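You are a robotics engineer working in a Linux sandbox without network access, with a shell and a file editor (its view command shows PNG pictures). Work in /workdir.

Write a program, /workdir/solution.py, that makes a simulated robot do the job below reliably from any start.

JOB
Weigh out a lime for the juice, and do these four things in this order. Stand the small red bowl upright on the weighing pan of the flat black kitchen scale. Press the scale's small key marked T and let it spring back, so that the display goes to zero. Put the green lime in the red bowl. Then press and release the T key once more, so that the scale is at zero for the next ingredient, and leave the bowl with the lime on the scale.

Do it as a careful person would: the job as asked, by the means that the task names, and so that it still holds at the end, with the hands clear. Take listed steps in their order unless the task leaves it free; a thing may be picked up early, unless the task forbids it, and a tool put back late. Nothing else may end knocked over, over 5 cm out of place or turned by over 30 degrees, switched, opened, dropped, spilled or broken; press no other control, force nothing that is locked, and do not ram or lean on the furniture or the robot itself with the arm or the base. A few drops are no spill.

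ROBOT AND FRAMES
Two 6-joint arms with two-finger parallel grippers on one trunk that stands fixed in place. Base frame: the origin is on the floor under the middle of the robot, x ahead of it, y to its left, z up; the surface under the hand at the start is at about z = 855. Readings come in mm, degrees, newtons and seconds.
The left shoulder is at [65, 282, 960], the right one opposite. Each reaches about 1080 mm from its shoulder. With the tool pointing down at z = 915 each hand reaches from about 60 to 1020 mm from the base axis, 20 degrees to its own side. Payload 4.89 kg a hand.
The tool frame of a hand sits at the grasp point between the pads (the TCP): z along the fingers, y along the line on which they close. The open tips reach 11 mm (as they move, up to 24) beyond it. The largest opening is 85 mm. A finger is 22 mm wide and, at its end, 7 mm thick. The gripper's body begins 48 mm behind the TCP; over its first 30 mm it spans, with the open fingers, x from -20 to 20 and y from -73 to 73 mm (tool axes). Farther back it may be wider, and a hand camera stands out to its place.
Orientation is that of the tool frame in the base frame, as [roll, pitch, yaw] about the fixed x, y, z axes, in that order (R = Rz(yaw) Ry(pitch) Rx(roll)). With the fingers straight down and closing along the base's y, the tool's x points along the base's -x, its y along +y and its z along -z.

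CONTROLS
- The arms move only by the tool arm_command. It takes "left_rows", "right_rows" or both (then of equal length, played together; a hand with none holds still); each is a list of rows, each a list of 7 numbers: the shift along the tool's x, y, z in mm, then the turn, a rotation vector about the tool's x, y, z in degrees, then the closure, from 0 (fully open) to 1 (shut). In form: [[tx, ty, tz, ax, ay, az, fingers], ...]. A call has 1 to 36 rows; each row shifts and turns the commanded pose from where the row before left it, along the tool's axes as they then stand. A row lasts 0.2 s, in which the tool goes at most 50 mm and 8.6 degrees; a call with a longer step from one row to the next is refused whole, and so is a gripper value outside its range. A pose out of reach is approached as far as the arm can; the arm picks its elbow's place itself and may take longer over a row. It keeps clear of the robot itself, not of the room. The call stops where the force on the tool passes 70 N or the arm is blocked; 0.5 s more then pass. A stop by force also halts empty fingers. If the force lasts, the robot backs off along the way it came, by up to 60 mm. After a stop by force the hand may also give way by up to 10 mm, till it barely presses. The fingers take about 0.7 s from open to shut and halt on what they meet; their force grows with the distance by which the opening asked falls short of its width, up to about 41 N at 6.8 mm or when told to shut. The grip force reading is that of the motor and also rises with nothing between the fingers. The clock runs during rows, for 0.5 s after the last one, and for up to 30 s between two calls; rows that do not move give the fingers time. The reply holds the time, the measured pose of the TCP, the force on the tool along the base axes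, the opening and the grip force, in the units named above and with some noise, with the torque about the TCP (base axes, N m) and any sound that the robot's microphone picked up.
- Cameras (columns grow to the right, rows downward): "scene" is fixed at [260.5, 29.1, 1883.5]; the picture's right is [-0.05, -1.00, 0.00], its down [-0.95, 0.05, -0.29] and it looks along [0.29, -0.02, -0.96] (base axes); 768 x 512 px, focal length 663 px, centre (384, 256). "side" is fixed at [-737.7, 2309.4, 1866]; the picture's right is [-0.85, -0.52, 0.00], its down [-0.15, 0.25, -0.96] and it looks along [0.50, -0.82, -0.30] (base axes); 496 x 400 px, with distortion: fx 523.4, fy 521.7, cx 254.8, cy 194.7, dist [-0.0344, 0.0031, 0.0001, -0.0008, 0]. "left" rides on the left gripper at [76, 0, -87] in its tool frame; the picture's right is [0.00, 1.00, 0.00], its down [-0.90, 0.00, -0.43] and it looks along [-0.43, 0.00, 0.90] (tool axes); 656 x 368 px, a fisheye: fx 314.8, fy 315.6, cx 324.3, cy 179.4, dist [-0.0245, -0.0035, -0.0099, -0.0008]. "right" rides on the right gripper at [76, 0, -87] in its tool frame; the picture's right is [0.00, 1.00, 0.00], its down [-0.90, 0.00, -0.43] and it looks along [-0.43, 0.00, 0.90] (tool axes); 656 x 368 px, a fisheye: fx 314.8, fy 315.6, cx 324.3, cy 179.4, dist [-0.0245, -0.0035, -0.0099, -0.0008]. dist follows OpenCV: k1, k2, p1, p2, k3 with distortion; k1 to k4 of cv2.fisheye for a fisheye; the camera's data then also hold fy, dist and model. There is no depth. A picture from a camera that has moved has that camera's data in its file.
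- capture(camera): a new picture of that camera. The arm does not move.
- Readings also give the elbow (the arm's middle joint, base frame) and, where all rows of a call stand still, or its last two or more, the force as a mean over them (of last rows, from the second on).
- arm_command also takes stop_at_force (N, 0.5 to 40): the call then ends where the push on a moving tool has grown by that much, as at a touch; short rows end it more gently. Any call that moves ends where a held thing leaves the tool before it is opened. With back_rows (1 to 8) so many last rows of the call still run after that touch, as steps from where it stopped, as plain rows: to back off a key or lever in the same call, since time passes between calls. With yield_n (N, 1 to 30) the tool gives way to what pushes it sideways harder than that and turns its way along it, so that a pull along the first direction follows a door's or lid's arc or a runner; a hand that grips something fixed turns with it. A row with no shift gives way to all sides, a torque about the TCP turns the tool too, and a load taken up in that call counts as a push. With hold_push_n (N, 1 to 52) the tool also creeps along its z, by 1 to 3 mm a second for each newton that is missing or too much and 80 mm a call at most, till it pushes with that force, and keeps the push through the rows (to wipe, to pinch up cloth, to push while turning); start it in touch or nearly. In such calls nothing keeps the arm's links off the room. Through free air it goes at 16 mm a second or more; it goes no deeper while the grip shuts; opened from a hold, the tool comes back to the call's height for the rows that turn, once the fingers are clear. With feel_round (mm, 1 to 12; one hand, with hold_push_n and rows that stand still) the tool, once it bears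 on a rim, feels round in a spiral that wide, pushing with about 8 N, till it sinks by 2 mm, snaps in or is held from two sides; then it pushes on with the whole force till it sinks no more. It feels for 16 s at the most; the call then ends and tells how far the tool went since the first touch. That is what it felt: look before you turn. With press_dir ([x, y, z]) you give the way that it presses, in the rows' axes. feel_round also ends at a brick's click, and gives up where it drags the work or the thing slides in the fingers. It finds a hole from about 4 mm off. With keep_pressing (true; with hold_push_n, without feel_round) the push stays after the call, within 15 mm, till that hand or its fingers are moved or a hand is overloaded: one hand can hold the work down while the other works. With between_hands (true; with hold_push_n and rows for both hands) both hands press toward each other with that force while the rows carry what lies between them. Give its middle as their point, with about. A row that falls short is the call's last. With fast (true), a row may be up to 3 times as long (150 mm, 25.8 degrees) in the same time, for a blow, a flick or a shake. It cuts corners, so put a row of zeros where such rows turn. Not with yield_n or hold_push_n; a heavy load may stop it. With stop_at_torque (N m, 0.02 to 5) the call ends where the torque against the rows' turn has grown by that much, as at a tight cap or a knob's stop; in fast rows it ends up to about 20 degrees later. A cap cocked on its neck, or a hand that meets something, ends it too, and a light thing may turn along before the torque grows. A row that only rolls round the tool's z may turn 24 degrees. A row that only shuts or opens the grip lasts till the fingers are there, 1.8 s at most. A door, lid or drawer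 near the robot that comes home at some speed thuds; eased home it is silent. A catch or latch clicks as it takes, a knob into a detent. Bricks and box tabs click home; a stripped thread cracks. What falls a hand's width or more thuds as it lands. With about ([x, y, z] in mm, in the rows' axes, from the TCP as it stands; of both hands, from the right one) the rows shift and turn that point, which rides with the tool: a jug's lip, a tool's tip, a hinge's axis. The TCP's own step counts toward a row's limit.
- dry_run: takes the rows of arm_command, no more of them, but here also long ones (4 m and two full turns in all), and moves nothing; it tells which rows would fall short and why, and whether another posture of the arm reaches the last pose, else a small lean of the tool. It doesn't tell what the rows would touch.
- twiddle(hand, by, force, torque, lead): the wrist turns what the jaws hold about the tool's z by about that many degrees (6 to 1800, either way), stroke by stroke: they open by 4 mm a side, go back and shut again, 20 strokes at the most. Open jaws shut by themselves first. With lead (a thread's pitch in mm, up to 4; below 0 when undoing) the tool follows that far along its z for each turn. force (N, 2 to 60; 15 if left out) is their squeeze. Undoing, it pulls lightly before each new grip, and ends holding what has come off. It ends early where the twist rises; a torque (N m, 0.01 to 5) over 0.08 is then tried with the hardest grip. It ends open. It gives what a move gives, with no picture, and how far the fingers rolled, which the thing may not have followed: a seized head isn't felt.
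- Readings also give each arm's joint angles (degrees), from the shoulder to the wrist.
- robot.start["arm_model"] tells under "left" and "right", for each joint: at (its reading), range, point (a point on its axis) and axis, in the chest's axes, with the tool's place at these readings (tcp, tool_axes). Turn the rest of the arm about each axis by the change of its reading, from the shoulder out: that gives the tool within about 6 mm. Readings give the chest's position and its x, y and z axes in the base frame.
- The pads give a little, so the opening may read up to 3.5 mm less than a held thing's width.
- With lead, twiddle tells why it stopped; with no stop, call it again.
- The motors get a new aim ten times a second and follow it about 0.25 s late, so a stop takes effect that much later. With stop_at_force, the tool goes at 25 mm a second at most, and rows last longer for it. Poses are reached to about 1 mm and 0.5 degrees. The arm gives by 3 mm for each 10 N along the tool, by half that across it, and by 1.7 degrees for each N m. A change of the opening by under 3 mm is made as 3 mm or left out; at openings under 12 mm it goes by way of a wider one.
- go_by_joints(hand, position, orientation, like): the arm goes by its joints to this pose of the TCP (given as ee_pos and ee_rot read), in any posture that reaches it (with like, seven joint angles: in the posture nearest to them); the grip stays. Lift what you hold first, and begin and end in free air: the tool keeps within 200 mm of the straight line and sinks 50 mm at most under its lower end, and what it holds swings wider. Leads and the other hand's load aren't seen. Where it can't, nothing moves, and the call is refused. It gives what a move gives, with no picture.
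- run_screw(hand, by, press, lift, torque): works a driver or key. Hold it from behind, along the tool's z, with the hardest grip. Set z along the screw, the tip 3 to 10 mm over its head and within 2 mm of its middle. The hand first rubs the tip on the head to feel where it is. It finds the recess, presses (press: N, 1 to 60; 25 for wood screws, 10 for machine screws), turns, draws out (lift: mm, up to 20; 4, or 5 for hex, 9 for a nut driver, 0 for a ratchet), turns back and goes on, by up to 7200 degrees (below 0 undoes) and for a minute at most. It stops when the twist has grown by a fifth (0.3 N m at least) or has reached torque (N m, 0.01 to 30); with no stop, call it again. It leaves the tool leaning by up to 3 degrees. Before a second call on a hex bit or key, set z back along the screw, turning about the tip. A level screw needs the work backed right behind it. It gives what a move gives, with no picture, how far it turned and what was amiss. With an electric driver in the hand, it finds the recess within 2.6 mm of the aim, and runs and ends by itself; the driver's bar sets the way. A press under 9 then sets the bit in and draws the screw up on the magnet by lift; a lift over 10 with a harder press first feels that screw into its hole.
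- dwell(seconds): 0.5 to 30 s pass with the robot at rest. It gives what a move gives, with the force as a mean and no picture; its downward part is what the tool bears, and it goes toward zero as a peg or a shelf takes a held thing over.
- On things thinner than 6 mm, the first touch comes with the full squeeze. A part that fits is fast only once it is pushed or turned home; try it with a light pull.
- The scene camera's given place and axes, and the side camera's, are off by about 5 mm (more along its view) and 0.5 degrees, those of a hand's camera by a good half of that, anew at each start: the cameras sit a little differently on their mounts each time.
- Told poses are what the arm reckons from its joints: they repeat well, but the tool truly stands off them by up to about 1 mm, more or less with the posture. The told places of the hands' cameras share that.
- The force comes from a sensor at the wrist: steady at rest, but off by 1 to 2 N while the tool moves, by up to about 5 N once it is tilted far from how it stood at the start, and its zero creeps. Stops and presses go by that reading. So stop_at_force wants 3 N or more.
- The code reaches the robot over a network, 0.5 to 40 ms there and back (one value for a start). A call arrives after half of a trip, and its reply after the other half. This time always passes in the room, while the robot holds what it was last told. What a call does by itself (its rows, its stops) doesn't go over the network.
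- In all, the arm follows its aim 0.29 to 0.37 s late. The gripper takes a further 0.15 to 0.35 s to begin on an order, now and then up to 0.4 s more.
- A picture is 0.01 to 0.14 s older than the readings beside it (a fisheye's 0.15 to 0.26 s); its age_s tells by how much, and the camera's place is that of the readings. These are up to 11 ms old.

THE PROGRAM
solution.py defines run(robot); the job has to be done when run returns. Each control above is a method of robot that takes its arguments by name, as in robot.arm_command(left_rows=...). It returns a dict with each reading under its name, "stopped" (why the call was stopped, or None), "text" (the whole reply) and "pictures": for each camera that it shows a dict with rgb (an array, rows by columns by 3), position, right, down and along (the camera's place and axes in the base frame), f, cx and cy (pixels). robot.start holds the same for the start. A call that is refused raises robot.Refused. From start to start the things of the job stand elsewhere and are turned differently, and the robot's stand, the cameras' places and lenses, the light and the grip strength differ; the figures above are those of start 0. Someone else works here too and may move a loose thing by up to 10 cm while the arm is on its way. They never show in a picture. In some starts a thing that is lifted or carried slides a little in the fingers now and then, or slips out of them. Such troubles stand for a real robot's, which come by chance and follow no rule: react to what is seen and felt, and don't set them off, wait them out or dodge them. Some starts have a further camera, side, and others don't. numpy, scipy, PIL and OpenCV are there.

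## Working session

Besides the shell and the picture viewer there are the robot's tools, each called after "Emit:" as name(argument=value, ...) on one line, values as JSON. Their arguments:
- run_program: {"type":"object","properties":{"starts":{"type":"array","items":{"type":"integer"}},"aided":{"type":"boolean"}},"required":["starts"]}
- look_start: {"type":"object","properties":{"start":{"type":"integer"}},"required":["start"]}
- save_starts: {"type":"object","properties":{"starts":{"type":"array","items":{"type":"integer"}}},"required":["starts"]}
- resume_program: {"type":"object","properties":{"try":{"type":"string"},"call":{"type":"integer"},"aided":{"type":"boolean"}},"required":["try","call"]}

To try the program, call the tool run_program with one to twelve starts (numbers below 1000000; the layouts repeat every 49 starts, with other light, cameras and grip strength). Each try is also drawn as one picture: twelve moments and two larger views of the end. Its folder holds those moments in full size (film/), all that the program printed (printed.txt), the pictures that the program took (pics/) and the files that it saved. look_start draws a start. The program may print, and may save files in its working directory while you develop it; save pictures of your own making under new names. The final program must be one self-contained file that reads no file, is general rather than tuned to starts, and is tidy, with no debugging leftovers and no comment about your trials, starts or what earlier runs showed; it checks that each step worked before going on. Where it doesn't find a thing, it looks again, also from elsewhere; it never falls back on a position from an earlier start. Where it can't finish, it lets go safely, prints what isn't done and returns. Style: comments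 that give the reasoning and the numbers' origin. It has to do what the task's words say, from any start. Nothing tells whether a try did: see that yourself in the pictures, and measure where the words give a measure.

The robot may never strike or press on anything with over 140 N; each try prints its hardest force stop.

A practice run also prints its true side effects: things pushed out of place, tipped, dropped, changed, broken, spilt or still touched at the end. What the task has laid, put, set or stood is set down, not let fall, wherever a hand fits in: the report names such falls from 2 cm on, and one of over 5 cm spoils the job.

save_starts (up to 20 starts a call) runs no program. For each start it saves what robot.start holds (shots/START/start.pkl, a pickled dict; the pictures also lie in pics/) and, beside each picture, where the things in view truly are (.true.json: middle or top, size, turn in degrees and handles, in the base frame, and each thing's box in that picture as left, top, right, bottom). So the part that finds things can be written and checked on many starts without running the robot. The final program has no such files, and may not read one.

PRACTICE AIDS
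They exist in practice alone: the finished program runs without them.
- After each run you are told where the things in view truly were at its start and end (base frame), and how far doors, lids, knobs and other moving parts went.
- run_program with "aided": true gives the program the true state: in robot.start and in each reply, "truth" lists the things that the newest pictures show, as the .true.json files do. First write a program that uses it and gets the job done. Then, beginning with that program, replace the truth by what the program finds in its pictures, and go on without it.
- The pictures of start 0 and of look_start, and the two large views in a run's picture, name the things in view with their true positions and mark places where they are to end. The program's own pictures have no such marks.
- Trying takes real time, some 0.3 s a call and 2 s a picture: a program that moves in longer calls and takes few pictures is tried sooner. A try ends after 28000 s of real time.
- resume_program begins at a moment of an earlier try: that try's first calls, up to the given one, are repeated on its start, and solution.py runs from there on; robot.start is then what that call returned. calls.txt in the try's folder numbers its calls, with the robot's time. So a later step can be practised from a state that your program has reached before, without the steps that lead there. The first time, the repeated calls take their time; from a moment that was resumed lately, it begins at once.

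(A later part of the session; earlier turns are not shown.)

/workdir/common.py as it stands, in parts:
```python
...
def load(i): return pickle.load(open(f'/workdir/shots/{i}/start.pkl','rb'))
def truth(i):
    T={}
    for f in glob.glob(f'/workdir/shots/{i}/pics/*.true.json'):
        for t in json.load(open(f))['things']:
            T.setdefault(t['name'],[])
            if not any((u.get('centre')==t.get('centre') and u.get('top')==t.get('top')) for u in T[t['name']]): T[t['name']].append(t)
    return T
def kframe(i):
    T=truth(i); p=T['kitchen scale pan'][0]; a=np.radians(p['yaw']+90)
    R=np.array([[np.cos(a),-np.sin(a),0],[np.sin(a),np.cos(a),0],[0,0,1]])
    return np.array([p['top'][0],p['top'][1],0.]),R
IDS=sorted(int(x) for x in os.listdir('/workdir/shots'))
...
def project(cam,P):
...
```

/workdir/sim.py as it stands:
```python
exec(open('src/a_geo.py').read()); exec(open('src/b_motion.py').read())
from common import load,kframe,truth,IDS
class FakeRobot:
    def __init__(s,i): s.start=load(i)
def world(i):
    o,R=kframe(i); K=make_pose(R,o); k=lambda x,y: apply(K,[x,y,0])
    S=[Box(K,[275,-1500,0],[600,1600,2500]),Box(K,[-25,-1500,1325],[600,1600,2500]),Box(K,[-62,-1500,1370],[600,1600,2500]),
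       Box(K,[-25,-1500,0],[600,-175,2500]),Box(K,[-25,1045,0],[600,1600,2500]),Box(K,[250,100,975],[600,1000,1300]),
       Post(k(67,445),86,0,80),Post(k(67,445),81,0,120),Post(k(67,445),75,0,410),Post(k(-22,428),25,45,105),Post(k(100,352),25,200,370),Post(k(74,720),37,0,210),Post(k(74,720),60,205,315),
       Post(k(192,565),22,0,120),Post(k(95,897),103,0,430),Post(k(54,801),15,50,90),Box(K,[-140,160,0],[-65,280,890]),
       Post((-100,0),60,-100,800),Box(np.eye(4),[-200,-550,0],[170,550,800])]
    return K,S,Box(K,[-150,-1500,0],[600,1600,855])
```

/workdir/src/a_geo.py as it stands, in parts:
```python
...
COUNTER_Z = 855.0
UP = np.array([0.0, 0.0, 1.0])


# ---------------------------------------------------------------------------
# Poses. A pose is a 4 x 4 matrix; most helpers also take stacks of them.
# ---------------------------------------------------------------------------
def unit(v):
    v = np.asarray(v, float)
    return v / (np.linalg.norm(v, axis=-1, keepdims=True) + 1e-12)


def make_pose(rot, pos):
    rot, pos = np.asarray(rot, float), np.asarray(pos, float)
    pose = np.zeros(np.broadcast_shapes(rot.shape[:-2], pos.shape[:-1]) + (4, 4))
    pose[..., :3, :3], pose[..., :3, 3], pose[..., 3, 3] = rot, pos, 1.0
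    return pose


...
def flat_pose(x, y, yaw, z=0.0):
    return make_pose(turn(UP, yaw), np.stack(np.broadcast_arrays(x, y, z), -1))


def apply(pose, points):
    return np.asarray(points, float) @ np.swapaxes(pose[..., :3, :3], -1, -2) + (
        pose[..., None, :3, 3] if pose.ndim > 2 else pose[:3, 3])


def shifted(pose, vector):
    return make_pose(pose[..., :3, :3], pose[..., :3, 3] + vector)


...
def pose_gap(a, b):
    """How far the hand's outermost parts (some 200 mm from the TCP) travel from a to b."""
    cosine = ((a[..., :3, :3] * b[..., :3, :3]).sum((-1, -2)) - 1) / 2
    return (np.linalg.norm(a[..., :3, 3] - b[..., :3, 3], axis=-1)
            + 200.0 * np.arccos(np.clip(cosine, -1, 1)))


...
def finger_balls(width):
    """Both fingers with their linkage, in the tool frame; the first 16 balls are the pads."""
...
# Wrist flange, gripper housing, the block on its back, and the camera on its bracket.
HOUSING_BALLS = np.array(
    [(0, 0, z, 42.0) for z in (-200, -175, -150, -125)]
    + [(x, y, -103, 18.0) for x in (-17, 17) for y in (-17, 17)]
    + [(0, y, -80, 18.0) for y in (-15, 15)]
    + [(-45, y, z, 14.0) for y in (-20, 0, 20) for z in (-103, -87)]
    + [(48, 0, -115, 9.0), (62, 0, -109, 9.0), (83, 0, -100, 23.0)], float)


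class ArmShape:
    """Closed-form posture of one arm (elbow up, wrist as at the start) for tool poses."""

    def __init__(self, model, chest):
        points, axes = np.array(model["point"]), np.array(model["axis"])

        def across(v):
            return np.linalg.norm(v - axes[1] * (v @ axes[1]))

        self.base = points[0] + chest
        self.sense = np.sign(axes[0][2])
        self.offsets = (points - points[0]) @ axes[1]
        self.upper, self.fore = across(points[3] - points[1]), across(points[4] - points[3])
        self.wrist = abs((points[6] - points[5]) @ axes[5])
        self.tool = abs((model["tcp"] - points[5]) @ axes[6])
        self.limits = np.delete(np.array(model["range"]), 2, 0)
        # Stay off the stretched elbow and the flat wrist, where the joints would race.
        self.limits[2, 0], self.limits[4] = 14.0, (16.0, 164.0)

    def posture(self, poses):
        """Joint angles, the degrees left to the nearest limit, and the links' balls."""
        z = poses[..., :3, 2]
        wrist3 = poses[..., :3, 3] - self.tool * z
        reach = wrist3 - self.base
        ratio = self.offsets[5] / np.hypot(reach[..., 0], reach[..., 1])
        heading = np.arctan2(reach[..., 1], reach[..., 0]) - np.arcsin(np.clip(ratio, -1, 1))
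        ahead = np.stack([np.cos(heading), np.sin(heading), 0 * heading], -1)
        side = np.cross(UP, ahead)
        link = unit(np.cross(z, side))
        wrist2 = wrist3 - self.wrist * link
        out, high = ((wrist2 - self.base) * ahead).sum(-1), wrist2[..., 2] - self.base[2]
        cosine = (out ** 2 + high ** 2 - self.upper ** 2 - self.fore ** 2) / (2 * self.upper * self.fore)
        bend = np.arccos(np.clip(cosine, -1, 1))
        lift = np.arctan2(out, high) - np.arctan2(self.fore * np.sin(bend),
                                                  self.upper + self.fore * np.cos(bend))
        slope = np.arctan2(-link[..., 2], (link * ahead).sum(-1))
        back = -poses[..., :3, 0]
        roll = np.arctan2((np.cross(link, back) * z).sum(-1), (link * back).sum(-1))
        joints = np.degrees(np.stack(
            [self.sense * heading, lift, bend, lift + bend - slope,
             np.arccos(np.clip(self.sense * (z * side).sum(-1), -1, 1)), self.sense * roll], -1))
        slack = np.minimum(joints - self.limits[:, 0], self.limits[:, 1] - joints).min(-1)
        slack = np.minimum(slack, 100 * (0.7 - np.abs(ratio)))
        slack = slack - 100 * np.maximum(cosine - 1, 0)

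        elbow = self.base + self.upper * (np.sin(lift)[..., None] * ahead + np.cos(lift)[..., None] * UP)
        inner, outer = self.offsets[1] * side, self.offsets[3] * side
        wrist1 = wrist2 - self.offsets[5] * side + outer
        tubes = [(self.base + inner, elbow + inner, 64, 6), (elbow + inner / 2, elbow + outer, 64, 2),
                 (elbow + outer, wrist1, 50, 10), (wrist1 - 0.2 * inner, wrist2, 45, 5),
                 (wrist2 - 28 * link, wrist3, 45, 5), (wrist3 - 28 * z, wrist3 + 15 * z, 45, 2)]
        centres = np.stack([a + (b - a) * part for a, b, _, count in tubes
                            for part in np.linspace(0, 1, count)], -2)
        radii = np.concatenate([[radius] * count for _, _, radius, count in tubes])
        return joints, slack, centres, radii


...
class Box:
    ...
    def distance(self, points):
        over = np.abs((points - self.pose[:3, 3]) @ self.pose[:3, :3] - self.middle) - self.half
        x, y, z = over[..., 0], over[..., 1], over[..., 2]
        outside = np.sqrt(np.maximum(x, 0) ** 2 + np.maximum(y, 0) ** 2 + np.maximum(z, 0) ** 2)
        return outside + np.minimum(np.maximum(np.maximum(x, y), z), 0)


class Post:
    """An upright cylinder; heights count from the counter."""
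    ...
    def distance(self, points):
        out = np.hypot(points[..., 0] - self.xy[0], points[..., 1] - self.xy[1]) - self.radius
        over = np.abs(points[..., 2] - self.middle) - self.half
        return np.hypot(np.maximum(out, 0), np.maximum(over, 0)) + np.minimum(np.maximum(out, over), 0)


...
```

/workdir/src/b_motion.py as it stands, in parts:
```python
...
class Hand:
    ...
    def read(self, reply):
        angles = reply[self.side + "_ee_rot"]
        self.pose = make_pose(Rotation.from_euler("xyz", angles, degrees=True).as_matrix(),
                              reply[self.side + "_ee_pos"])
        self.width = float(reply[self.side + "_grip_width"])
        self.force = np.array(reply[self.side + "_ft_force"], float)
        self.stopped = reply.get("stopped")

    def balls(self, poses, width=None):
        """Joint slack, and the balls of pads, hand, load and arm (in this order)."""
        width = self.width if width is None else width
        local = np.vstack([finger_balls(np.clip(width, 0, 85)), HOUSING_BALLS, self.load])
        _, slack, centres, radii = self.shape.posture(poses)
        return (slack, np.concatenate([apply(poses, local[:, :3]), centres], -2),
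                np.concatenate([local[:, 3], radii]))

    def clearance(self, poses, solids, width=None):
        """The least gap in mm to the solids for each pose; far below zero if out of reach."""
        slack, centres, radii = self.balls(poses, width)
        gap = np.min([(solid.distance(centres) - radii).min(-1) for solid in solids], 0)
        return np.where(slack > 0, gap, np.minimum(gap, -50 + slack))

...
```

View /workdir/v/a.png

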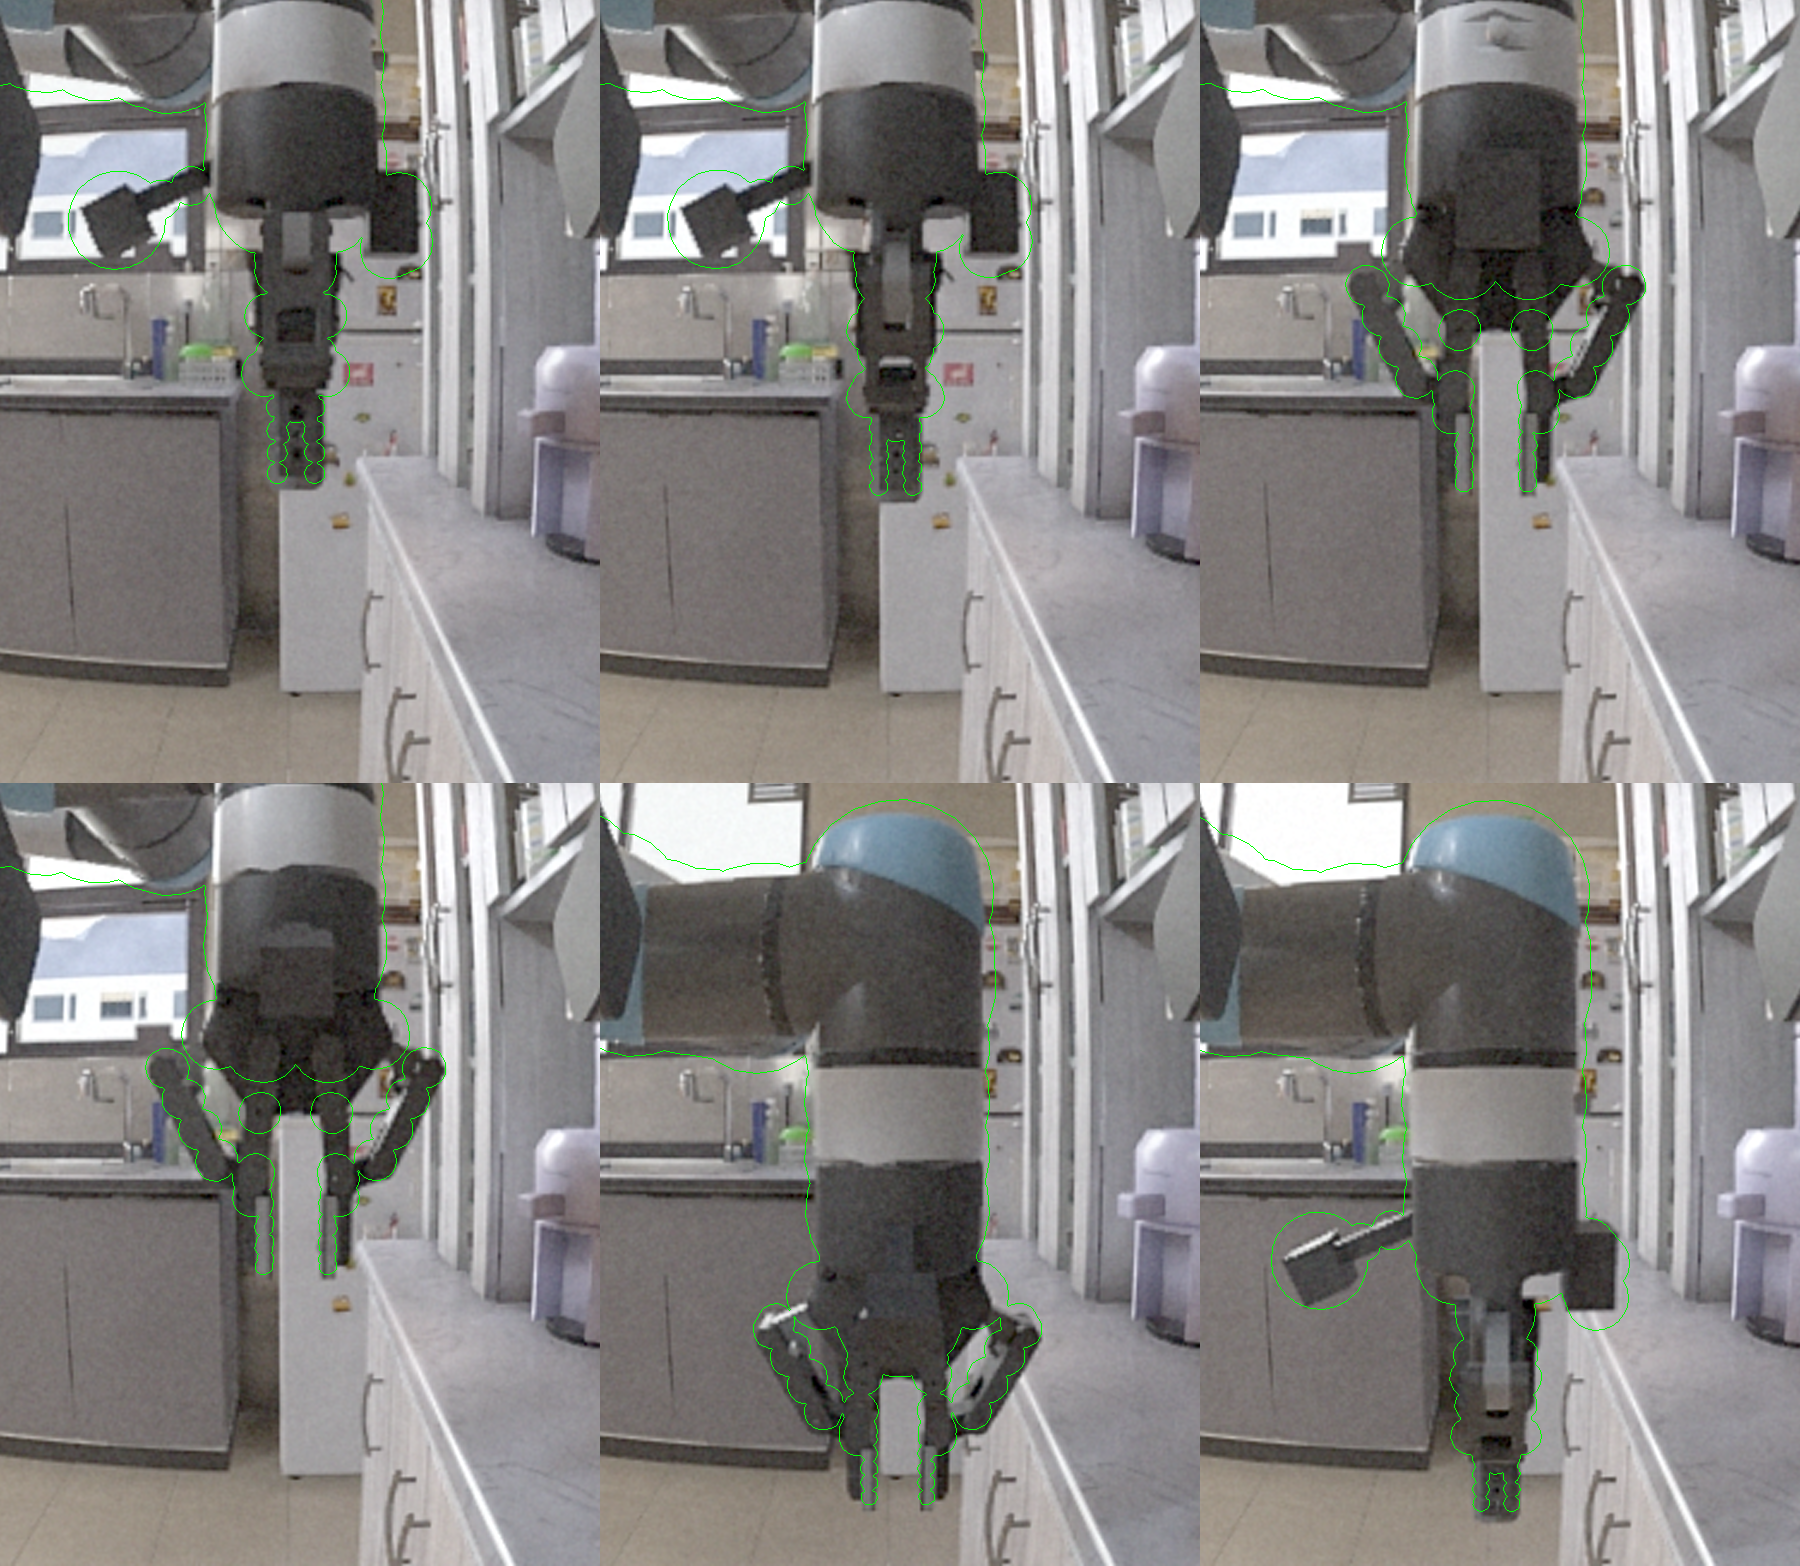

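```bash
cd /workdir; python3 - <<'E'
s=open('src/a_geo.py').read()
a=s.index("HOUSING_BALLS = np"); b=s.index("class ArmShape")
s=s[:a]+'''HOUSING_BALLS = np.array(
    [(0, 0, z, 40.0) for z in (-200, -180, -160, -140, -122)]
    + [(x, y, -105, 16.0) for x in (-16, 16) for y in (-16, 16)]
    + [(0, y, -80, 18.0) for y in (-15, 15)]
    + [(-49, y, z, 7.0) for y in (-13, 13) for z in (-109, -84)]
    + [(48, 0, -115, 8.0), (62, 0, -109, 8.0)]
    + [(83 + x, y, -98 + z, 8.0) for y in (-7, 7) for x, z in ((11, -4), (4, 11), (-11, 4), (-4, -11))])


'''+s[b:]
s=s.replace('''(elbow + outer, wrist1, 50, 10), (wrist1 - 0.2 * inner, wrist2, 45, 5),
                 (wrist2 - 28 * link, wrist3, 45, 5), (wrist3 - 28 * z, wrist3 + 15 * z, 45, 2)]''','''(elbow + outer, wrist1, 46, 12), (wrist1 - 0.2 * inner, wrist2, 42, 6),
                 (wrist2 - 26 * link, wrist3, 42, 6), (wrist3 - 26 * z, wrist3 + 20 * z, 42, 3)]''')
open('src/a_geo.py','w').write(s)
E
cat > t2.py <<'E'
exec(open('sim.py').read())
def grasps(c,psi,sig,beta,sgn,depth=12):
    psi,sig,beta=[np.radians(a)[:,None] for a in (psi,sig,beta)]
    e=np.hstack([np.cos(psi),np.sin(psi),0*psi]); t=np.cross(UP,e)
    d=-np.cos(sig)*e-np.sin(sig)*UP; n=np.sin(sig)*e-np.cos(sig)*UP
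    z=np.cos(beta)*d+np.sin(beta)*t; y=sgn[:,None]*n; x=np.cross(y,z)
    mid=c+44.5*e+25*UP
    return make_pose(np.stack([x,y,z],-1),mid+(6-24)*z)
names='wall cab han rp lp hang b0 b1 b2 dial bh hold spoons brush juicer jd carr mast plate'.split()
for i,hs in ((0,'left'),(39,'right'),(39,'left'),(47,'left')):
  K,S,C=world(i); H=Hand(FakeRobot(i),hs); yaw=np.degrees(np.arctan2(K[1,0],K[0,0]))
  for b in ((177,650),(192,686),(240,655),(237,692),(215,675))[:1 if i==39 else 5]:
    G=np.array(np.meshgrid(np.arange(140,290,4),[32,40,48,56],np.arange(-40,65,4),[-1,1])).reshape(4,-1)
    P=grasps(apply(K,[*b,855]),G[0]+yaw,G[1],G[2],G[3])
    cl=H.clearance(P,S,20); cc=H.clearance(P,[C],20); cl=np.where(cc>2,cl,-99)
    for sg in (-1,1):
      out=[]
      for sig in (56,48,40,32):
          m=(G[3]==sg)&(G[1]==sig); k=np.argmax(np.where(m,cl,-999))
          sl,c,r=H.balls(P[k],20); D=np.array([s.distance(c)-r for s in S]); a,bb=np.unravel_index(D.argmin(),D.shape)
          out.append(f"{sig}: {G[0,k]:.0f}/{G[2,k]:.0f} {cl[k]:.0f} ({names[a]},{bb},q7 {H.shape.posture(P[k])[0][5]:.0f})")
      print(i,hs,b,sg,' '.join(out))
print(len(finger_balls(20)),len(HOUSING_BALLS))
E
python3 t2.py
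```

```text
0 left (177, 650) -1 56: 232/24 19 (b0,16,q7 -49) 48: 236/36 18 (hold,66,q7 -53) 40: 220/20 14 (hold,66,q7 -65) 32: 184/-20 15 (b0,55,q7 -86)
0 left (177, 650) 1 56: 244/52 20 (brush,3,q7 135) 48: 232/44 12 (b1,65,q7 122) 40: 220/36 4 (hold,56,q7 110) 32: 204/20 2 (hold,56,q7 99)
0 left (192, 686) -1 56: 264/48 19 (brush,22,q7 -30) 48: 256/40 16 (b2,103,q7 -39) 40: 252/40 11 (hold,66,q7 -48) 32: 236/24 10 (hold,66,q7 -60)
0 left (192, 686) 1 56: 260/52 16 (hold,16,q7 145) 48: 256/48 18 (hold,56,q7 138) 40: 244/32 19 (b1,68,q7 129) 32: 236/24 7 (b1,65,q7 120)
0 left (240, 655) -1 56: 156/-28 3 (spoons,44,q7 -114) 48: 240/40 -4 (brush,26,q7 -51) 40: 228/24 0 (hold,65,q7 -60) 32: 220/16 0 (hold,65,q7 -68)
0 left (240, 655) 1 56: 168/-24 13 (hold,57,q7 78) 48: 188/-8 14 (hold,57,q7 94) 40: 208/8 16 (b1,65,q7 108) 32: 220/20 7 (b1,65,q7 111)
0 left (237, 692) -1 56: 260/48 -1 (brush,56,q7 -34) 48: 256/44 -5 (brush,56,q7 -41) 40: 252/40 -4 (brush,56,q7 -49) 32: 236/24 -8 (hold,65,q7 -60)
0 left (237, 692) 1 56: 248/44 5 (hold,55,q7 137) 48: 176/-32 2 (hold,58,q7 86) 40: 188/-20 -1 (hold,58,q7 95) 32: 216/12 4 (hold,55,q7 108)
0 left (215, 675) -1 56: 252/40 8 (hold,66,q7 -37) 48: 252/40 9 (brush,22,q7 -42) 40: 248/40 5 (hold,66,q7 -51) 32: 216/4 -1 (b2,103,q7 -68)
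0 left (215, 675) 1 56: 252/52 14 (hold,55,q7 140) 48: 248/48 16 (hold,56,q7 132) 40: 236/32 16 (brush,62,q7 123) 32: 228/20 10 (b1,68,q7 116)
39 right (177, 650) -1 56: 224/48 -23 (hold,66,q7 106) 48: 188/20 -23 (hold,48,q7 139) 40: 172/4 -19 (hold,52,q7 146) 32: 168/0 -13 (hold,52,q7 145)
39 right (177, 650) 1 56: 228/56 -16 (hold,56,q7 -76) 48: 224/52 -16 (hold,56,q7 -72) 40: 216/44 -17 (hold,56,q7 -65) 32: 204/32 -19 (hold,56,q7 -58)
39 left (177, 650) -1 56: 140/-40 -99 (hold,63,q7 -129) 48: 140/-40 -99 (hold,67,q7 -125) 40: 216/32 -12 (hold,66,q7 -73) 32: 212/20 4 (hold,66,q7 -77)
39 left (177, 650) 1 56: 140/-40 -99 (hold,58,q7 51) 48: 140/-40 -99 (hold,58,q7 55) 40: 216/32 2 (hold,56,q7 107) 32: 204/20 2 (hold,56,q7 98)
47 left (177, 650) -1 56: 232/24 19 (b0,16,q7 -49) 48: 236/36 18 (hold,66,q7 -53) 40: 220/20 14 (hold,66,q7 -65) 32: 184/-20 15 (b0,55,q7 -86)
47 left (177, 650) 1 56: 244/52 20 (brush,3,q7 136) 48: 232/44 12 (b1,65,q7 123) 40: 220/36 4 (hold,56,q7 111) 32: 204/20 2 (hold,56,q7 99)
47 left (192, 686) -1 56: 264/48 19 (brush,22,q7 -30) 48: 256/40 16 (b2,103,q7 -39) 40: 252/40 11 (hold,66,q7 -48) 32: 236/24 10 (hold,66,q7 -60)
47 left (192, 686) 1 56: 260/52 16 (hold,16,q7 145) 48: 256/48 18 (hold,56,q7 138) 40: 244/32 19 (b1,68,q7 129) 32: 236/24 7 (b1,65,q7 120)
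47 left (240, 655) -1 56: 156/-28 3 (spoons,44,q7 -113) 48: 240/40 -4 (brush,26,q7 -50) 40: 228/24 0 (hold,65,q7 -60) 32: 220/16 0 (hold,65,q7 -68)
47 left (240, 655) 1 56: 168/-24 13 (hold,57,q7 78) 48: 188/-8 14 (hold,57,q7 95) 40: 208/8 16 (b1,65,q7 108) 32: 220/20 7 (b1,65,q7 111)
47 left (237, 692) -1 56: 260/48 -1 (brush,56,q7 -34) 48: 256/44 -5 (brush,56,q7 -41) 40: 252/40 -4 (brush,56,q7 -49) 32: 236/24 -8 (hold,65,q7 -60)
47 left (237, 692) 1 56: 248/44 5 (hold,55,q7 138) 48: 176/-32 2 (hold,58,q7 86) 40: 188/-20 -1 (hold,58,q7 95) 32: 216/12 4 (hold,55,q7 108)
47 left (215, 675) -1 56: 252/40 8 (hold,66,q7 -37) 48: 252/40 9 (brush,22,q7 -42) 40: 248/40 5 (hold,66,q7 -51) 32: 216/4 -1 (b2,103,q7 -68)
47 left (215, 675) 1 56: 252/52 14 (hold,55,q7 140) 48: 248/48 16 (hold,56,q7 133) 40: 236/32 16 (brush,62,q7 123) 32: 228/20 10 (b1,68,q7 116)
44 25
```

```bash
cd /workdir
cat > t3.py <<'E'
from common import *
import matplotlib
E
cat > t3.py <<'E'
from common import *
pts={'bowl':None,'lime':None,'holder':(74,720,940),'carrot':(-102,220,875),'brush':(192,565,895),'juicer':(95,897,1000),'counter':(-90,560,855),'counter2':(-100,120,855),'display':(-104,25,873),'scale':(-20,0,873),'panel':(100,-178,950),'wall':(280,50,900)}
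D={k:[] for k in pts}; M=[]
for i in IDS:
    s=load(i); o,R=kframe(i); T=truth(i)
    for c in ('left','right'):
        cam=s['pictures'][c]; im=cv2.GaussianBlur(cam['rgb'].astype(np.float32),(0,0),1)
        m=np.median(im[:220,100:556].reshape(-1,3),0); M.append(m)
        for k,p in pts.items():
            P=np.array(T['dip bowl' if k=='bowl' else 'lime'][0]['centre']) if p is None else o+R@p
            uv,ok=project(cam,P); u,v=uv.round().astype(int)
            if ok and 30<u<626 and 0<=v<368 and (v<215 or 235<u<415 and v<340):
                if c=='right' and k in('bowl','holder','brush','juicer'): continue
                D[k].append(np.r_[im[v,u],m])
np.set_printoptions(linewidth=200,suppress=True,precision=2)
print('median',np.percentile(M,[0,10,50,90,100],axis=0).T)
for k,l in D.items():
    a=np.array(l)+4; f=lambda x:np.percentile(x,[3,15,50,85,97])
    print(k,len(a),'lum',f(a[:,:3].mean(1)).round(),'r-g',f(np.log(a[:,0]/a[:,1])),'b-g',f(np.log(a[:,2]/a[:,1])))
E
python3 t3.py
```

```text
median [[ 80.14  97.1  116.66 146.54 208.73]
 [ 72.25  90.93 110.45 139.12 181.73]
 [ 64.53  86.77 110.45 137.45 173.46]]
bowl 25 lum [24. 28. 41. 48. 61.] r-g [1.4  1.44 1.48 1.59 1.7 ] b-g [0.06 0.1  0.17 0.21 0.25]
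lime 54 lum [ 53.  64.  93. 118. 178.] r-g [-0.18 -0.15 -0.09 -0.04  0.02] b-g [-1.19 -1.12 -0.91 -0.7  -0.49]
holder 6 lum [ 64.  90. 109. 148. 148.] r-g [0.38 0.38 0.39 0.45 0.47] b-g [-0.72 -0.7  -0.66 -0.61 -0.58]
carrot 86 lum [ 49.  62.  80. 112. 144.] r-g [0.48 0.54 0.61 0.7  0.77] b-g [-1.2  -1.08 -0.92 -0.79 -0.74]
brush 28 lum [27. 30. 41. 57. 62.] r-g [-0.68 -0.59 -0.49 -0.45 -0.41] b-g [-0.04  0.02  0.09  0.12  0.15]Traceback (most recent call last):
  File "/workdir/t3.py", line 19, in <module>
    print(k,len(a),'lum',f(a[:,:3].mean(1)).round(),'r-g',f(np.log(a[:,0]/a[:,1])),'b-g',f(np.log(a[:,2]/a[:,1])))
                           ~^^^^^^
IndexError: too many indices for array: array is 1-dimensional, but 2 were indexed
```

```bash
cd /workdir; python3 - <<'E'
s=open('src/a_geo.py').read()
a=s.index("class ArmShape"); b=s.index("# ---------------------------------------------------------------------------\n# Obstacles")
s=s[:a]+'''class ArmShape:
    """Kinematics of one arm in the posture of the start: elbow up, wrist not flipped.

    Joint angles are in radians and leave out the model's unused third joint.
    """

    def __init__(self, model, chest):
        points, axes = np.array(model["point"]), np.array(model["axis"])

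        def across(v):
            return np.linalg.norm(v - axes[1] * (v @ axes[1]))

        self.base = points[0] + chest
        self.sense = np.sign(axes[0][2])
        self.offsets = (points - points[0]) @ axes[1]
        self.upper, self.fore = across(points[3] - points[1]), across(points[4] - points[3])
        self.wrist = abs((points[6] - points[5]) @ axes[5])
        self.tool = abs((model["tcp"] - points[5]) @ axes[6])
        limits = np.delete(np.array(model["range"]), 2, 0) + [3.0, -3.0]
        # Stay off the stretched elbow and the flat wrist, where the joints would race.
        limits[2, 0], limits[4] = 10.0, (14.0, 166.0)
        self.limits = np.radians(limits)

    def joints(self, poses):
        """The angles for tool poses; out of reach, the elbow's is below its limit."""
        z = poses[..., :3, 2]
        reach = poses[..., :3, 3] - self.tool * z - self.base
        ratio = self.offsets[5] / np.hypot(reach[..., 0], reach[..., 1])
        heading = np.arctan2(reach[..., 1], reach[..., 0]) - np.arcsin(np.clip(ratio, -1, 1))
        ahead = np.stack([np.cos(heading), np.sin(heading), 0 * heading], -1)
        side = np.cross(UP, ahead)
        link = unit(np.cross(z, side))
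        reach = reach - self.wrist * link
        out, high = (reach * ahead).sum(-1), reach[..., 2]
        cosine = (out ** 2 + high ** 2 - self.upper ** 2 - self.fore ** 2) / (2 * self.upper * self.fore)
        bend = np.arccos(np.clip(cosine, -1, 1))
        lift = np.arctan2(out, high) - np.arctan2(self.fore * np.sin(bend),
                                                  self.upper + self.fore * np.cos(bend))
        slope = np.arctan2(-link[..., 2], (link * ahead).sum(-1))
        back = -poses[..., :3, 0]
        roll = np.arctan2((np.cross(link, back) * z).sum(-1), (link * back).sum(-1))
        return np.stack([self.sense * heading, lift, bend, lift + bend - slope,
                         np.arccos(np.clip(self.sense * (z * side).sum(-1), -1, 1)), self.sense * roll], -1)

    def place(self, joints):
        """The tool's pose, the links' balls, and the room in mm that the arm has from itself.

        A degree left to a joint's limit counts as 4 mm of that room.
        """
        heading, lift, bend, nod, yaw, roll = np.moveaxis(joints, -1, 0)[..., None]
        ahead = np.concatenate([np.cos(heading), self.sense * np.sin(heading), 0 * heading], -1)
        side = np.cross(UP, ahead)
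        inner, outer = self.offsets[1] * side, self.offsets[3] * side
        elbow = self.base + self.upper * (np.sin(lift) * ahead + np.cos(lift) * UP)
        fore_end = elbow + self.fore * (np.sin(lift + bend) * ahead + np.cos(lift + bend) * UP)
        wrist2 = fore_end + self.offsets[5] * side
        link = np.cos(lift + bend - nod) * ahead - np.sin(lift + bend - nod) * UP
        wrist3 = wrist2 + self.wrist * link
        z = self.sense * np.cos(yaw) * side + np.sin(yaw) * np.cross(side, link)
        x = -np.cos(roll) * link - self.sense * np.sin(roll) * np.cross(z, link)
        pose = make_pose(np.stack([x, np.cross(z, x), z], -1), wrist3 + self.tool * z)

        # Start, end, radius and number of balls of each link, as they look in the pictures.
        tubes = [(self.base + inner, elbow + inner, 62, 6), (elbow + inner / 2, elbow + outer, 62, 2),
                 (elbow + outer, fore_end + outer, 46, 12), (fore_end + outer - 0.2 * inner, wrist2, 42, 6),
                 (wrist2 - 26 * link, wrist3, 42, 6), (wrist3 - 26 * z, wrist3 + 20 * z, 42, 3)]
        centres = np.concatenate([a[..., None, :] + (b - a)[..., None, :] * np.linspace(0, 1, count)[:, None]
                                  for a, b, _, count in tubes], -2)
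        radii = np.concatenate([[radius] * count for _, _, radius, count in tubes])

        room = 4 * np.degrees(np.minimum(joints - self.limits[:, 0], self.limits[:, 1] - joints).min(-1))
        # With the wrist above the shoulder's axis, the arm's heading would be undecided.
        room = np.minimum(room, ((wrist3 - self.base) * ahead).sum(-1) - 110)
        hand = apply(pose, [(0, 0, -150), (0, 0, -70), (0, 0, 0), (62, 0, -100)])
        shoulder = self.base + 0 * inner
        for a, b, radius in ((shoulder + inner, elbow + inner, 62), (elbow + outer, fore_end + outer, 42),
                             (shoulder - 160 * UP, shoulder + 20 * UP, 70)):
            span, offset = (b - a)[..., None, :], hand - a[..., None, :]
            part = np.clip((offset * span).sum(-1, keepdims=True) / (span ** 2).sum(-1, keepdims=True), 0, 1)
            room = np.minimum(room, np.linalg.norm(offset - part * span, axis=-1).min(-1) - radius - 45)
        return pose, centres, radii, room


'''+s[b:]
s+='''

class Dish:
    """The bowl as a shell of 3 mm, so that fingers can straddle its wall."""

    def __init__(self, pose):
        self.pose = pose

    def distance(self, points):
        local = (points - self.pose[:3, 3]) @ self.pose[:3, :3]
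        out, high = np.hypot(local[..., 0], local[..., 1]), local[..., 2]
        gaps = []
        for (r, z), (dr, dz) in zip(BOWL_WALL, np.diff(BOWL_WALL, axis=0)):
            part = np.clip(((out - r) * dr + (high - z) * dz) / (dr ** 2 + dz ** 2), 0, 1)
            gaps.append(np.hypot(out - r - part * dr, high - z - part * dz))
        return np.min(gaps, 0) - 1.5


class Eased:
    """A solid that may be approached more closely than the others."""

    def __init__(self, solid, by):
        self.solid, self.by = solid, by

    def distance(self, points):
        return self.solid.distance(points) + self.by
'''
s=s.replace('UP = np.array([0.0, 0.0, 1.0])\n','UP = np.array([0.0, 0.0, 1.0])\nBOWL_WALL = np.array([(0, 2.0), (23, 2.0), (39.5, 14.5), (48.5, 30.0)])\n')
open('src/a_geo.py','w').write(s)
E
cat > src/b_motion.py <<'E'


# ---------------------------------------------------------------------------
# Free ways
# ---------------------------------------------------------------------------

# Millimetres that the hand travels for one radian of each joint, roughly.
JOINT_LEVERS = np.array([600.0, 600.0, 450.0, 260.0, 240.0, 110.0])


class Body:
    """An arm with its hand at one opening, and the balls of what it carries (tool frame)."""

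    def __init__(self, shape, width, load=()):
        self.shape = shape
        self.local = np.vstack([finger_balls(np.clip(width, 0, 85)), HOUSING_BALLS, *load])

    def balls(self, joints):
        pose, centres, radii, room = self.shape.place(joints)
        return (pose, np.concatenate([apply(pose, self.local[:, :3]), centres], -2),
                np.concatenate([self.local[:, 3], radii]), room)

    def gap(self, joints, solids):
        """The least free distance in mm from the solids and from the arm's own limits."""
        _, centres, radii, room = self.balls(joints)
        return np.min([room] + [(solid.distance(centres) - radii).min(-1) for solid in solids], 0)

    def gap_at(self, poses, solids):
        return self.gap(self.shape.joints(poses), solids)

    def crowding(self, joints, solids, extra):
        """What a millimetre of way costs at each of the postures, and how that changes with them."""
        def cost(gap):
            # Steep near contact, so that the narrowest place decides; gentle far out.
            inside = np.minimum(gap, 0) / 6
            near, far = 300 * np.exp(-np.maximum(gap, 0) / 6), 3 * np.exp(-np.maximum(gap, -30) / 25)
            return near * (1 - inside + inside ** 2 / 2) + far, -near / 6 * (1 - inside) - far / 25

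        nudge = 1e-4
        poses, centres, radii, room = self.balls(joints + nudge * np.eye(7, 6, -1)[:, None])
        plain = cost(room)[0] + (extra(poses) if extra else 0)
        total, push = plain[0].copy(), np.zeros_like(centres[0])
        for solid in solids:
            gaps = solid.distance(centres[0]) - radii
            least = gaps.min(1)
            share = np.exp((least[:, None] - gaps) / 1.5)
            value, slope = cost(least - 1.5 * np.log(share.sum(1)))
            total += value
            weight = share * (slope / share.sum(1))[:, None]
            active = weight < -2e-4
            if active.any():
                probes = solid.distance(centres[0][active] + 0.1 * np.eye(4, 3, -1)[:, None])
                push[active] += weight[active][:, None] * (probes[1:] - probes[0]).T / 0.1
        change = plain[1:] - plain[0] + ((centres[1:] - centres[0]) * push).sum((-1, -2))
        return total, change.T / nudge

    def relax(self, guess, solids, extra=None):
        """Bends a guessed row of postures away from the solids while keeping it short."""
        way = resample(guess, 8.0)
        tight = 1 + 3 * (self.gap(way, solids) < 25)
        effort = np.concatenate([[0], np.cumsum(way_steps(way) * (tight[1:] + tight[:-1]) / 2)])
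        count = int(np.clip(effort[-1] / 50, 10, 70))
        ticks = np.linspace(0, effort[-1], count)
        way = np.stack([np.interp(ticks, effort, column) for column in way.T], -1)
        spacing = np.maximum(way_steps(way), 2.0)
        # Sine waves leave both ends in place, and bend long stretches as readily as short ones.
        orders = np.arange(1, min(count - 1, 32))
        waves = np.sin(np.pi * np.linspace(0, 1, count)[:, None] * orders) / orders

        def bent(values):
            return way + waves @ values.reshape(-1, 6) / JOINT_LEVERS

        def objective(values):
            postures = bent(values)
            crowd, slope = self.crowding(postures, solids, extra)
            steps = np.diff(postures, axis=0) * JOINT_LEVERS
            # Equal to a step's length at the first spacing; hurrying past a solid gains nothing.
            length = (spacing + (steps ** 2).sum(1) / spacing) / 2
            price = 1 + (crowd[1:] + crowd[:-1]) / 2
            pull = (price / spacing)[:, None] * steps
            gradient = slope / JOINT_LEVERS * np.convolve(length, [0.5, 0.5])[:, None]
            gradient[1:] += pull
            gradient[:-1] -= pull
            total = price @ length
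            return 1e3 * math.log(total), 1e3 * (waves.T @ gradient).ravel() / total

        best = minimize(objective, np.zeros(6 * len(orders)), jac=True, method="L-BFGS-B",
                        options={"maxiter": 120, "maxfun": 160, "ftol": 3e-6, "maxcor": 25})
        return bent(best.x)

    def find_way(self, start, goal, solids, outward, extra=None):
        """The roomiest way found between two postures, and its least gap.

        Each guess first draws back along `outward`, out from among the things, and crosses there.
        """
        ends = np.stack([start, goal])
        wanted = min(self.gap(ends, solids).min() - 2, 16)
        straight = resample(ends, 8.0)
        if extra is None and self.gap(straight, solids).min() > max(wanted, min(wanted + 14, 30)):
            return straight, wanted
        guesses = []
        for back, rise in ((0, 0), (120, 20), (220, 30), (220, 120), (60, 150), (320, 40)):
            legs = []
            for end in ends:
                drawn = shifted(self.shape.place(end)[0],
                                np.linspace(0, 1, 9)[:, None] * (back * outward + rise * UP))
                joints = self.shape.joints(drawn)
                joints[0] = end
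                usable = (self.shape.place(joints)[3] > 5) & (np.abs(joints - end).max(1) < 1.5)
                legs.append(joints[:1 + int(np.cumprod(usable[1:]).sum())])
            guess = resample(np.vstack([legs[0], legs[1][::-1]]), 15.0)
            guesses.append((np.maximum(10 - self.gap(guess, solids), 0).sum() + len(guess), guess))
        best = None, -math.inf
        for _, guess in sorted(guesses, key=lambda pair: pair[0])[:4]:
            for _ in range(2):
                guess = resample(self.relax(guess, solids, extra), 4.0)
                gap = self.gap(guess, solids).min()
                if gap > best[1]:
                    best = guess, gap
                if gap > wanted:
                    return best
            if best[1] > max(8, 0.7 * wanted):
                break
        return best


def way_steps(way):
    return np.linalg.norm(np.diff(way, axis=0) * JOINT_LEVERS, axis=1)


def resample(way, step):
    length = np.concatenate([[0], np.cumsum(way_steps(way) + 1e-9)])
    ticks = np.linspace(0, length[-1], max(3, math.ceil(length[-1] / step) + 1))
    return np.stack([np.interp(ticks, length, column) for column in way.T], -1)
E
cat > t2.py <<'E'
import os; os.environ['OMP_NUM_THREADS']='1'; os.environ['OPENBLAS_NUM_THREADS']='1'
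exec(open('sim.py').read())
import time,sys
def grasps(c,psi,sig,beta,sgn):
    psi,sig,beta=[np.radians(a)[:,None] for a in (psi,sig,beta)]
    e=np.hstack([np.cos(psi),np.sin(psi),0*psi]); t=np.cross(UP,e)
    d=-np.cos(sig)*e-np.sin(sig)*UP; n=np.sin(sig)*e-np.cos(sig)*UP
    z=np.cos(beta)*d+np.sin(beta)*t; y=sgn[:,None]*n; x=np.cross(y,z)
    mid=c+45.5*e+25*UP
    return make_pose(np.stack([x,y,z],-1),mid+(6-24)*z)
for i in map(int,sys.argv[1:]):
  K,S,C=world(i); st=load(i); A=ArmShape(st['arm_model']['left'],np.array(st['chest position'])); yaw=np.degrees(np.arctan2(K[1,0],K[0,0]))
  T=truth(i); b=np.r_[T['dip bowl'][0]['centre'][:2],855.]; B=Body(A,20)
  S=S+[Eased(C,8),Post(T['lime'][0]['centre'],21,0,42),Box(K,[-128,-85,0],[92,85,876])]
  P0=make_pose(Rotation.from_euler('xyz',st['left_ee_rot'],degrees=True).as_matrix(),st['left_ee_pos']); q0=A.joints(P0)
  assert pose_gap(A.place(q0)[0],P0)<0.01
  G=np.array(np.meshgrid(np.arange(140,290,4),[32,40,48,56],np.arange(-40,65,4),[-1,1])).reshape(4,-1)
  P=grasps(b,G[0]+yaw,G[1],G[2],G[3]); S2=S+[Eased(Dish(make_pose(np.eye(3),b)),12)]
  cl=B.gap_at(P,S2)
  for sg in (-1,1):
    k=np.argmax(np.where(G[3]==sg,cl+0.1*G[1],-999)); t=time.time()
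    if cl[k]<0: print(i,sg,'none',cl[k]); continue
    w,g=B.find_way(q0,A.joints(P[k]),S2,-K[:3,0]); t1=time.time()-t; t=time.time()
    inh=np.linalg.inv(P[k])@make_pose(np.eye(3),b)
    a=np.linspace(0,6.283,16,endpoint=False); ring=lambda r,z,s:np.c_[apply(inh,np.c_[r*np.cos(a),r*np.sin(a),0*a+z]),0*a+s]
    BB=Body(A,3,[ring(46,27,5),ring(22,5,5)[::2]])
    pans=np.array([flat_pose(K[0,3],K[1,3],y,873+20.)@np.linalg.inv(inh) for y in range(0,360,10)]); c2=BB.gap_at(pans,S); q1=A.joints(shifted(P[k],12*UP))
    j=np.argmax(np.minimum(c2,15)-0.01*np.linalg.norm((A.joints(pans)-q1)*JOINT_LEVERS,axis=1))
    def extra(poses):
        bp=poses@inh; edge=(bp[...,:3,3]-K[:3,3])@K[:3,0]+150
        return 60*(1-bp[...,2,2])+np.maximum(bp[...,2,3]-855-15,0)**2/400+np.maximum(70-edge,0)**2/40
    if c2[j]<0: print(i,sg,G[:,k],f'grasp {cl[k]:.1f} in {g:.1f} {t1:.1f}s','no place'); continue
    w2,g2=BB.find_way(q1,A.joints(pans[j]),S,-K[:3,0],extra); bp=np.linalg.inv(K)@A.place(w2)[0]@inh
    print(i,sg,G[:3,k],f'grasp {cl[k]:.1f} in {g:.1f} {t1:.1f}s  place {c2[j]:.0f} out {g2:.1f} {time.time()-t:.1f}s  minx {bp[:,0,3].min():.0f} maxz {bp[:,2,3].max()-855:.0f} tilt {np.degrees(np.arccos(bp[:,2,2].min())):.0f}')
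E
python3 t2.py 0 3 13 24 38 39 47 42
```

```text
0 -1 [232  56  24] grasp 16.9 in -35.5 0.3s  place 17 out 14.8 1.5s  minx -113 maxz 65 tilt 8
0 1 [232  56  36] grasp 15.8 in -35.5 0.4s  place 17 out 14.8 1.5s  minx -112 maxz 65 tilt 21
3 -1 [256  56  36] grasp 16.0 in 16.0 0.9s  place 17 out 16.7 1.6s  minx -92 maxz 98 tilt 14
3 1 [256  56  44] grasp 15.4 in 14.9 0.9s  place 17 out 15.4 1.5s  minx -113 maxz 71 tilt 18
13 -1 [264  56  56] grasp 0.0 in 0.0 1.5s  place 17 out -13.0 1.6s  minx -89 maxz 100 tilt 20
13 1 [248  56  44] grasp 5.6 in 5.6 1.5s  place 17 out -13.0 1.4s  minx -93 maxz 97 tilt 18
24 -1 [256  56  40] grasp 13.8 in 13.8 1.2s  place 17 out 3.4 7.4s  minx -93 maxz 349 tilt 36
24 1 [248  56  40] grasp 12.1 in 12.1 1.3s  place 17 out -81.7 3.7s  minx -51 maxz 157 tilt 49
38 -1 none -1.8418756827424652
38 1 [208  32   4] grasp 7.5 in 7.5 1.3s  place 17 out -15.0 1.3s  minx -93 maxz 97 tilt 44
39 -1 [204  32   8] grasp 9.9 in 9.9 1.0s  place 17 out 8.8 2.2s  minx -90 maxz 101 tilt 27
39 1 [220  40  36   1] grasp 4.9 in 4.9 1.0s no place
47 -1 [156  56 -28] grasp 2.0 in 2.0 1.2s  place 17 out -16.0 1.9s  minx -91 maxz 99 tilt 45
47 1 [212  40  12] grasp 15.9 in 9.4 6.6s  place 17 out -16.0 1.3s  minx -90 maxz 99 tilt 41
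42 -1 [252  48  40] grasp 14.7 in 14.7 1.3s  place 17 out 14.7 1.3s  minx -112 maxz 71 tilt 11
42 1 [252  56  48] grasp 15.3 in 13.8 1.3s  place 17 out 15.0 1.8s  minx -93 maxz 96 tilt 14
```

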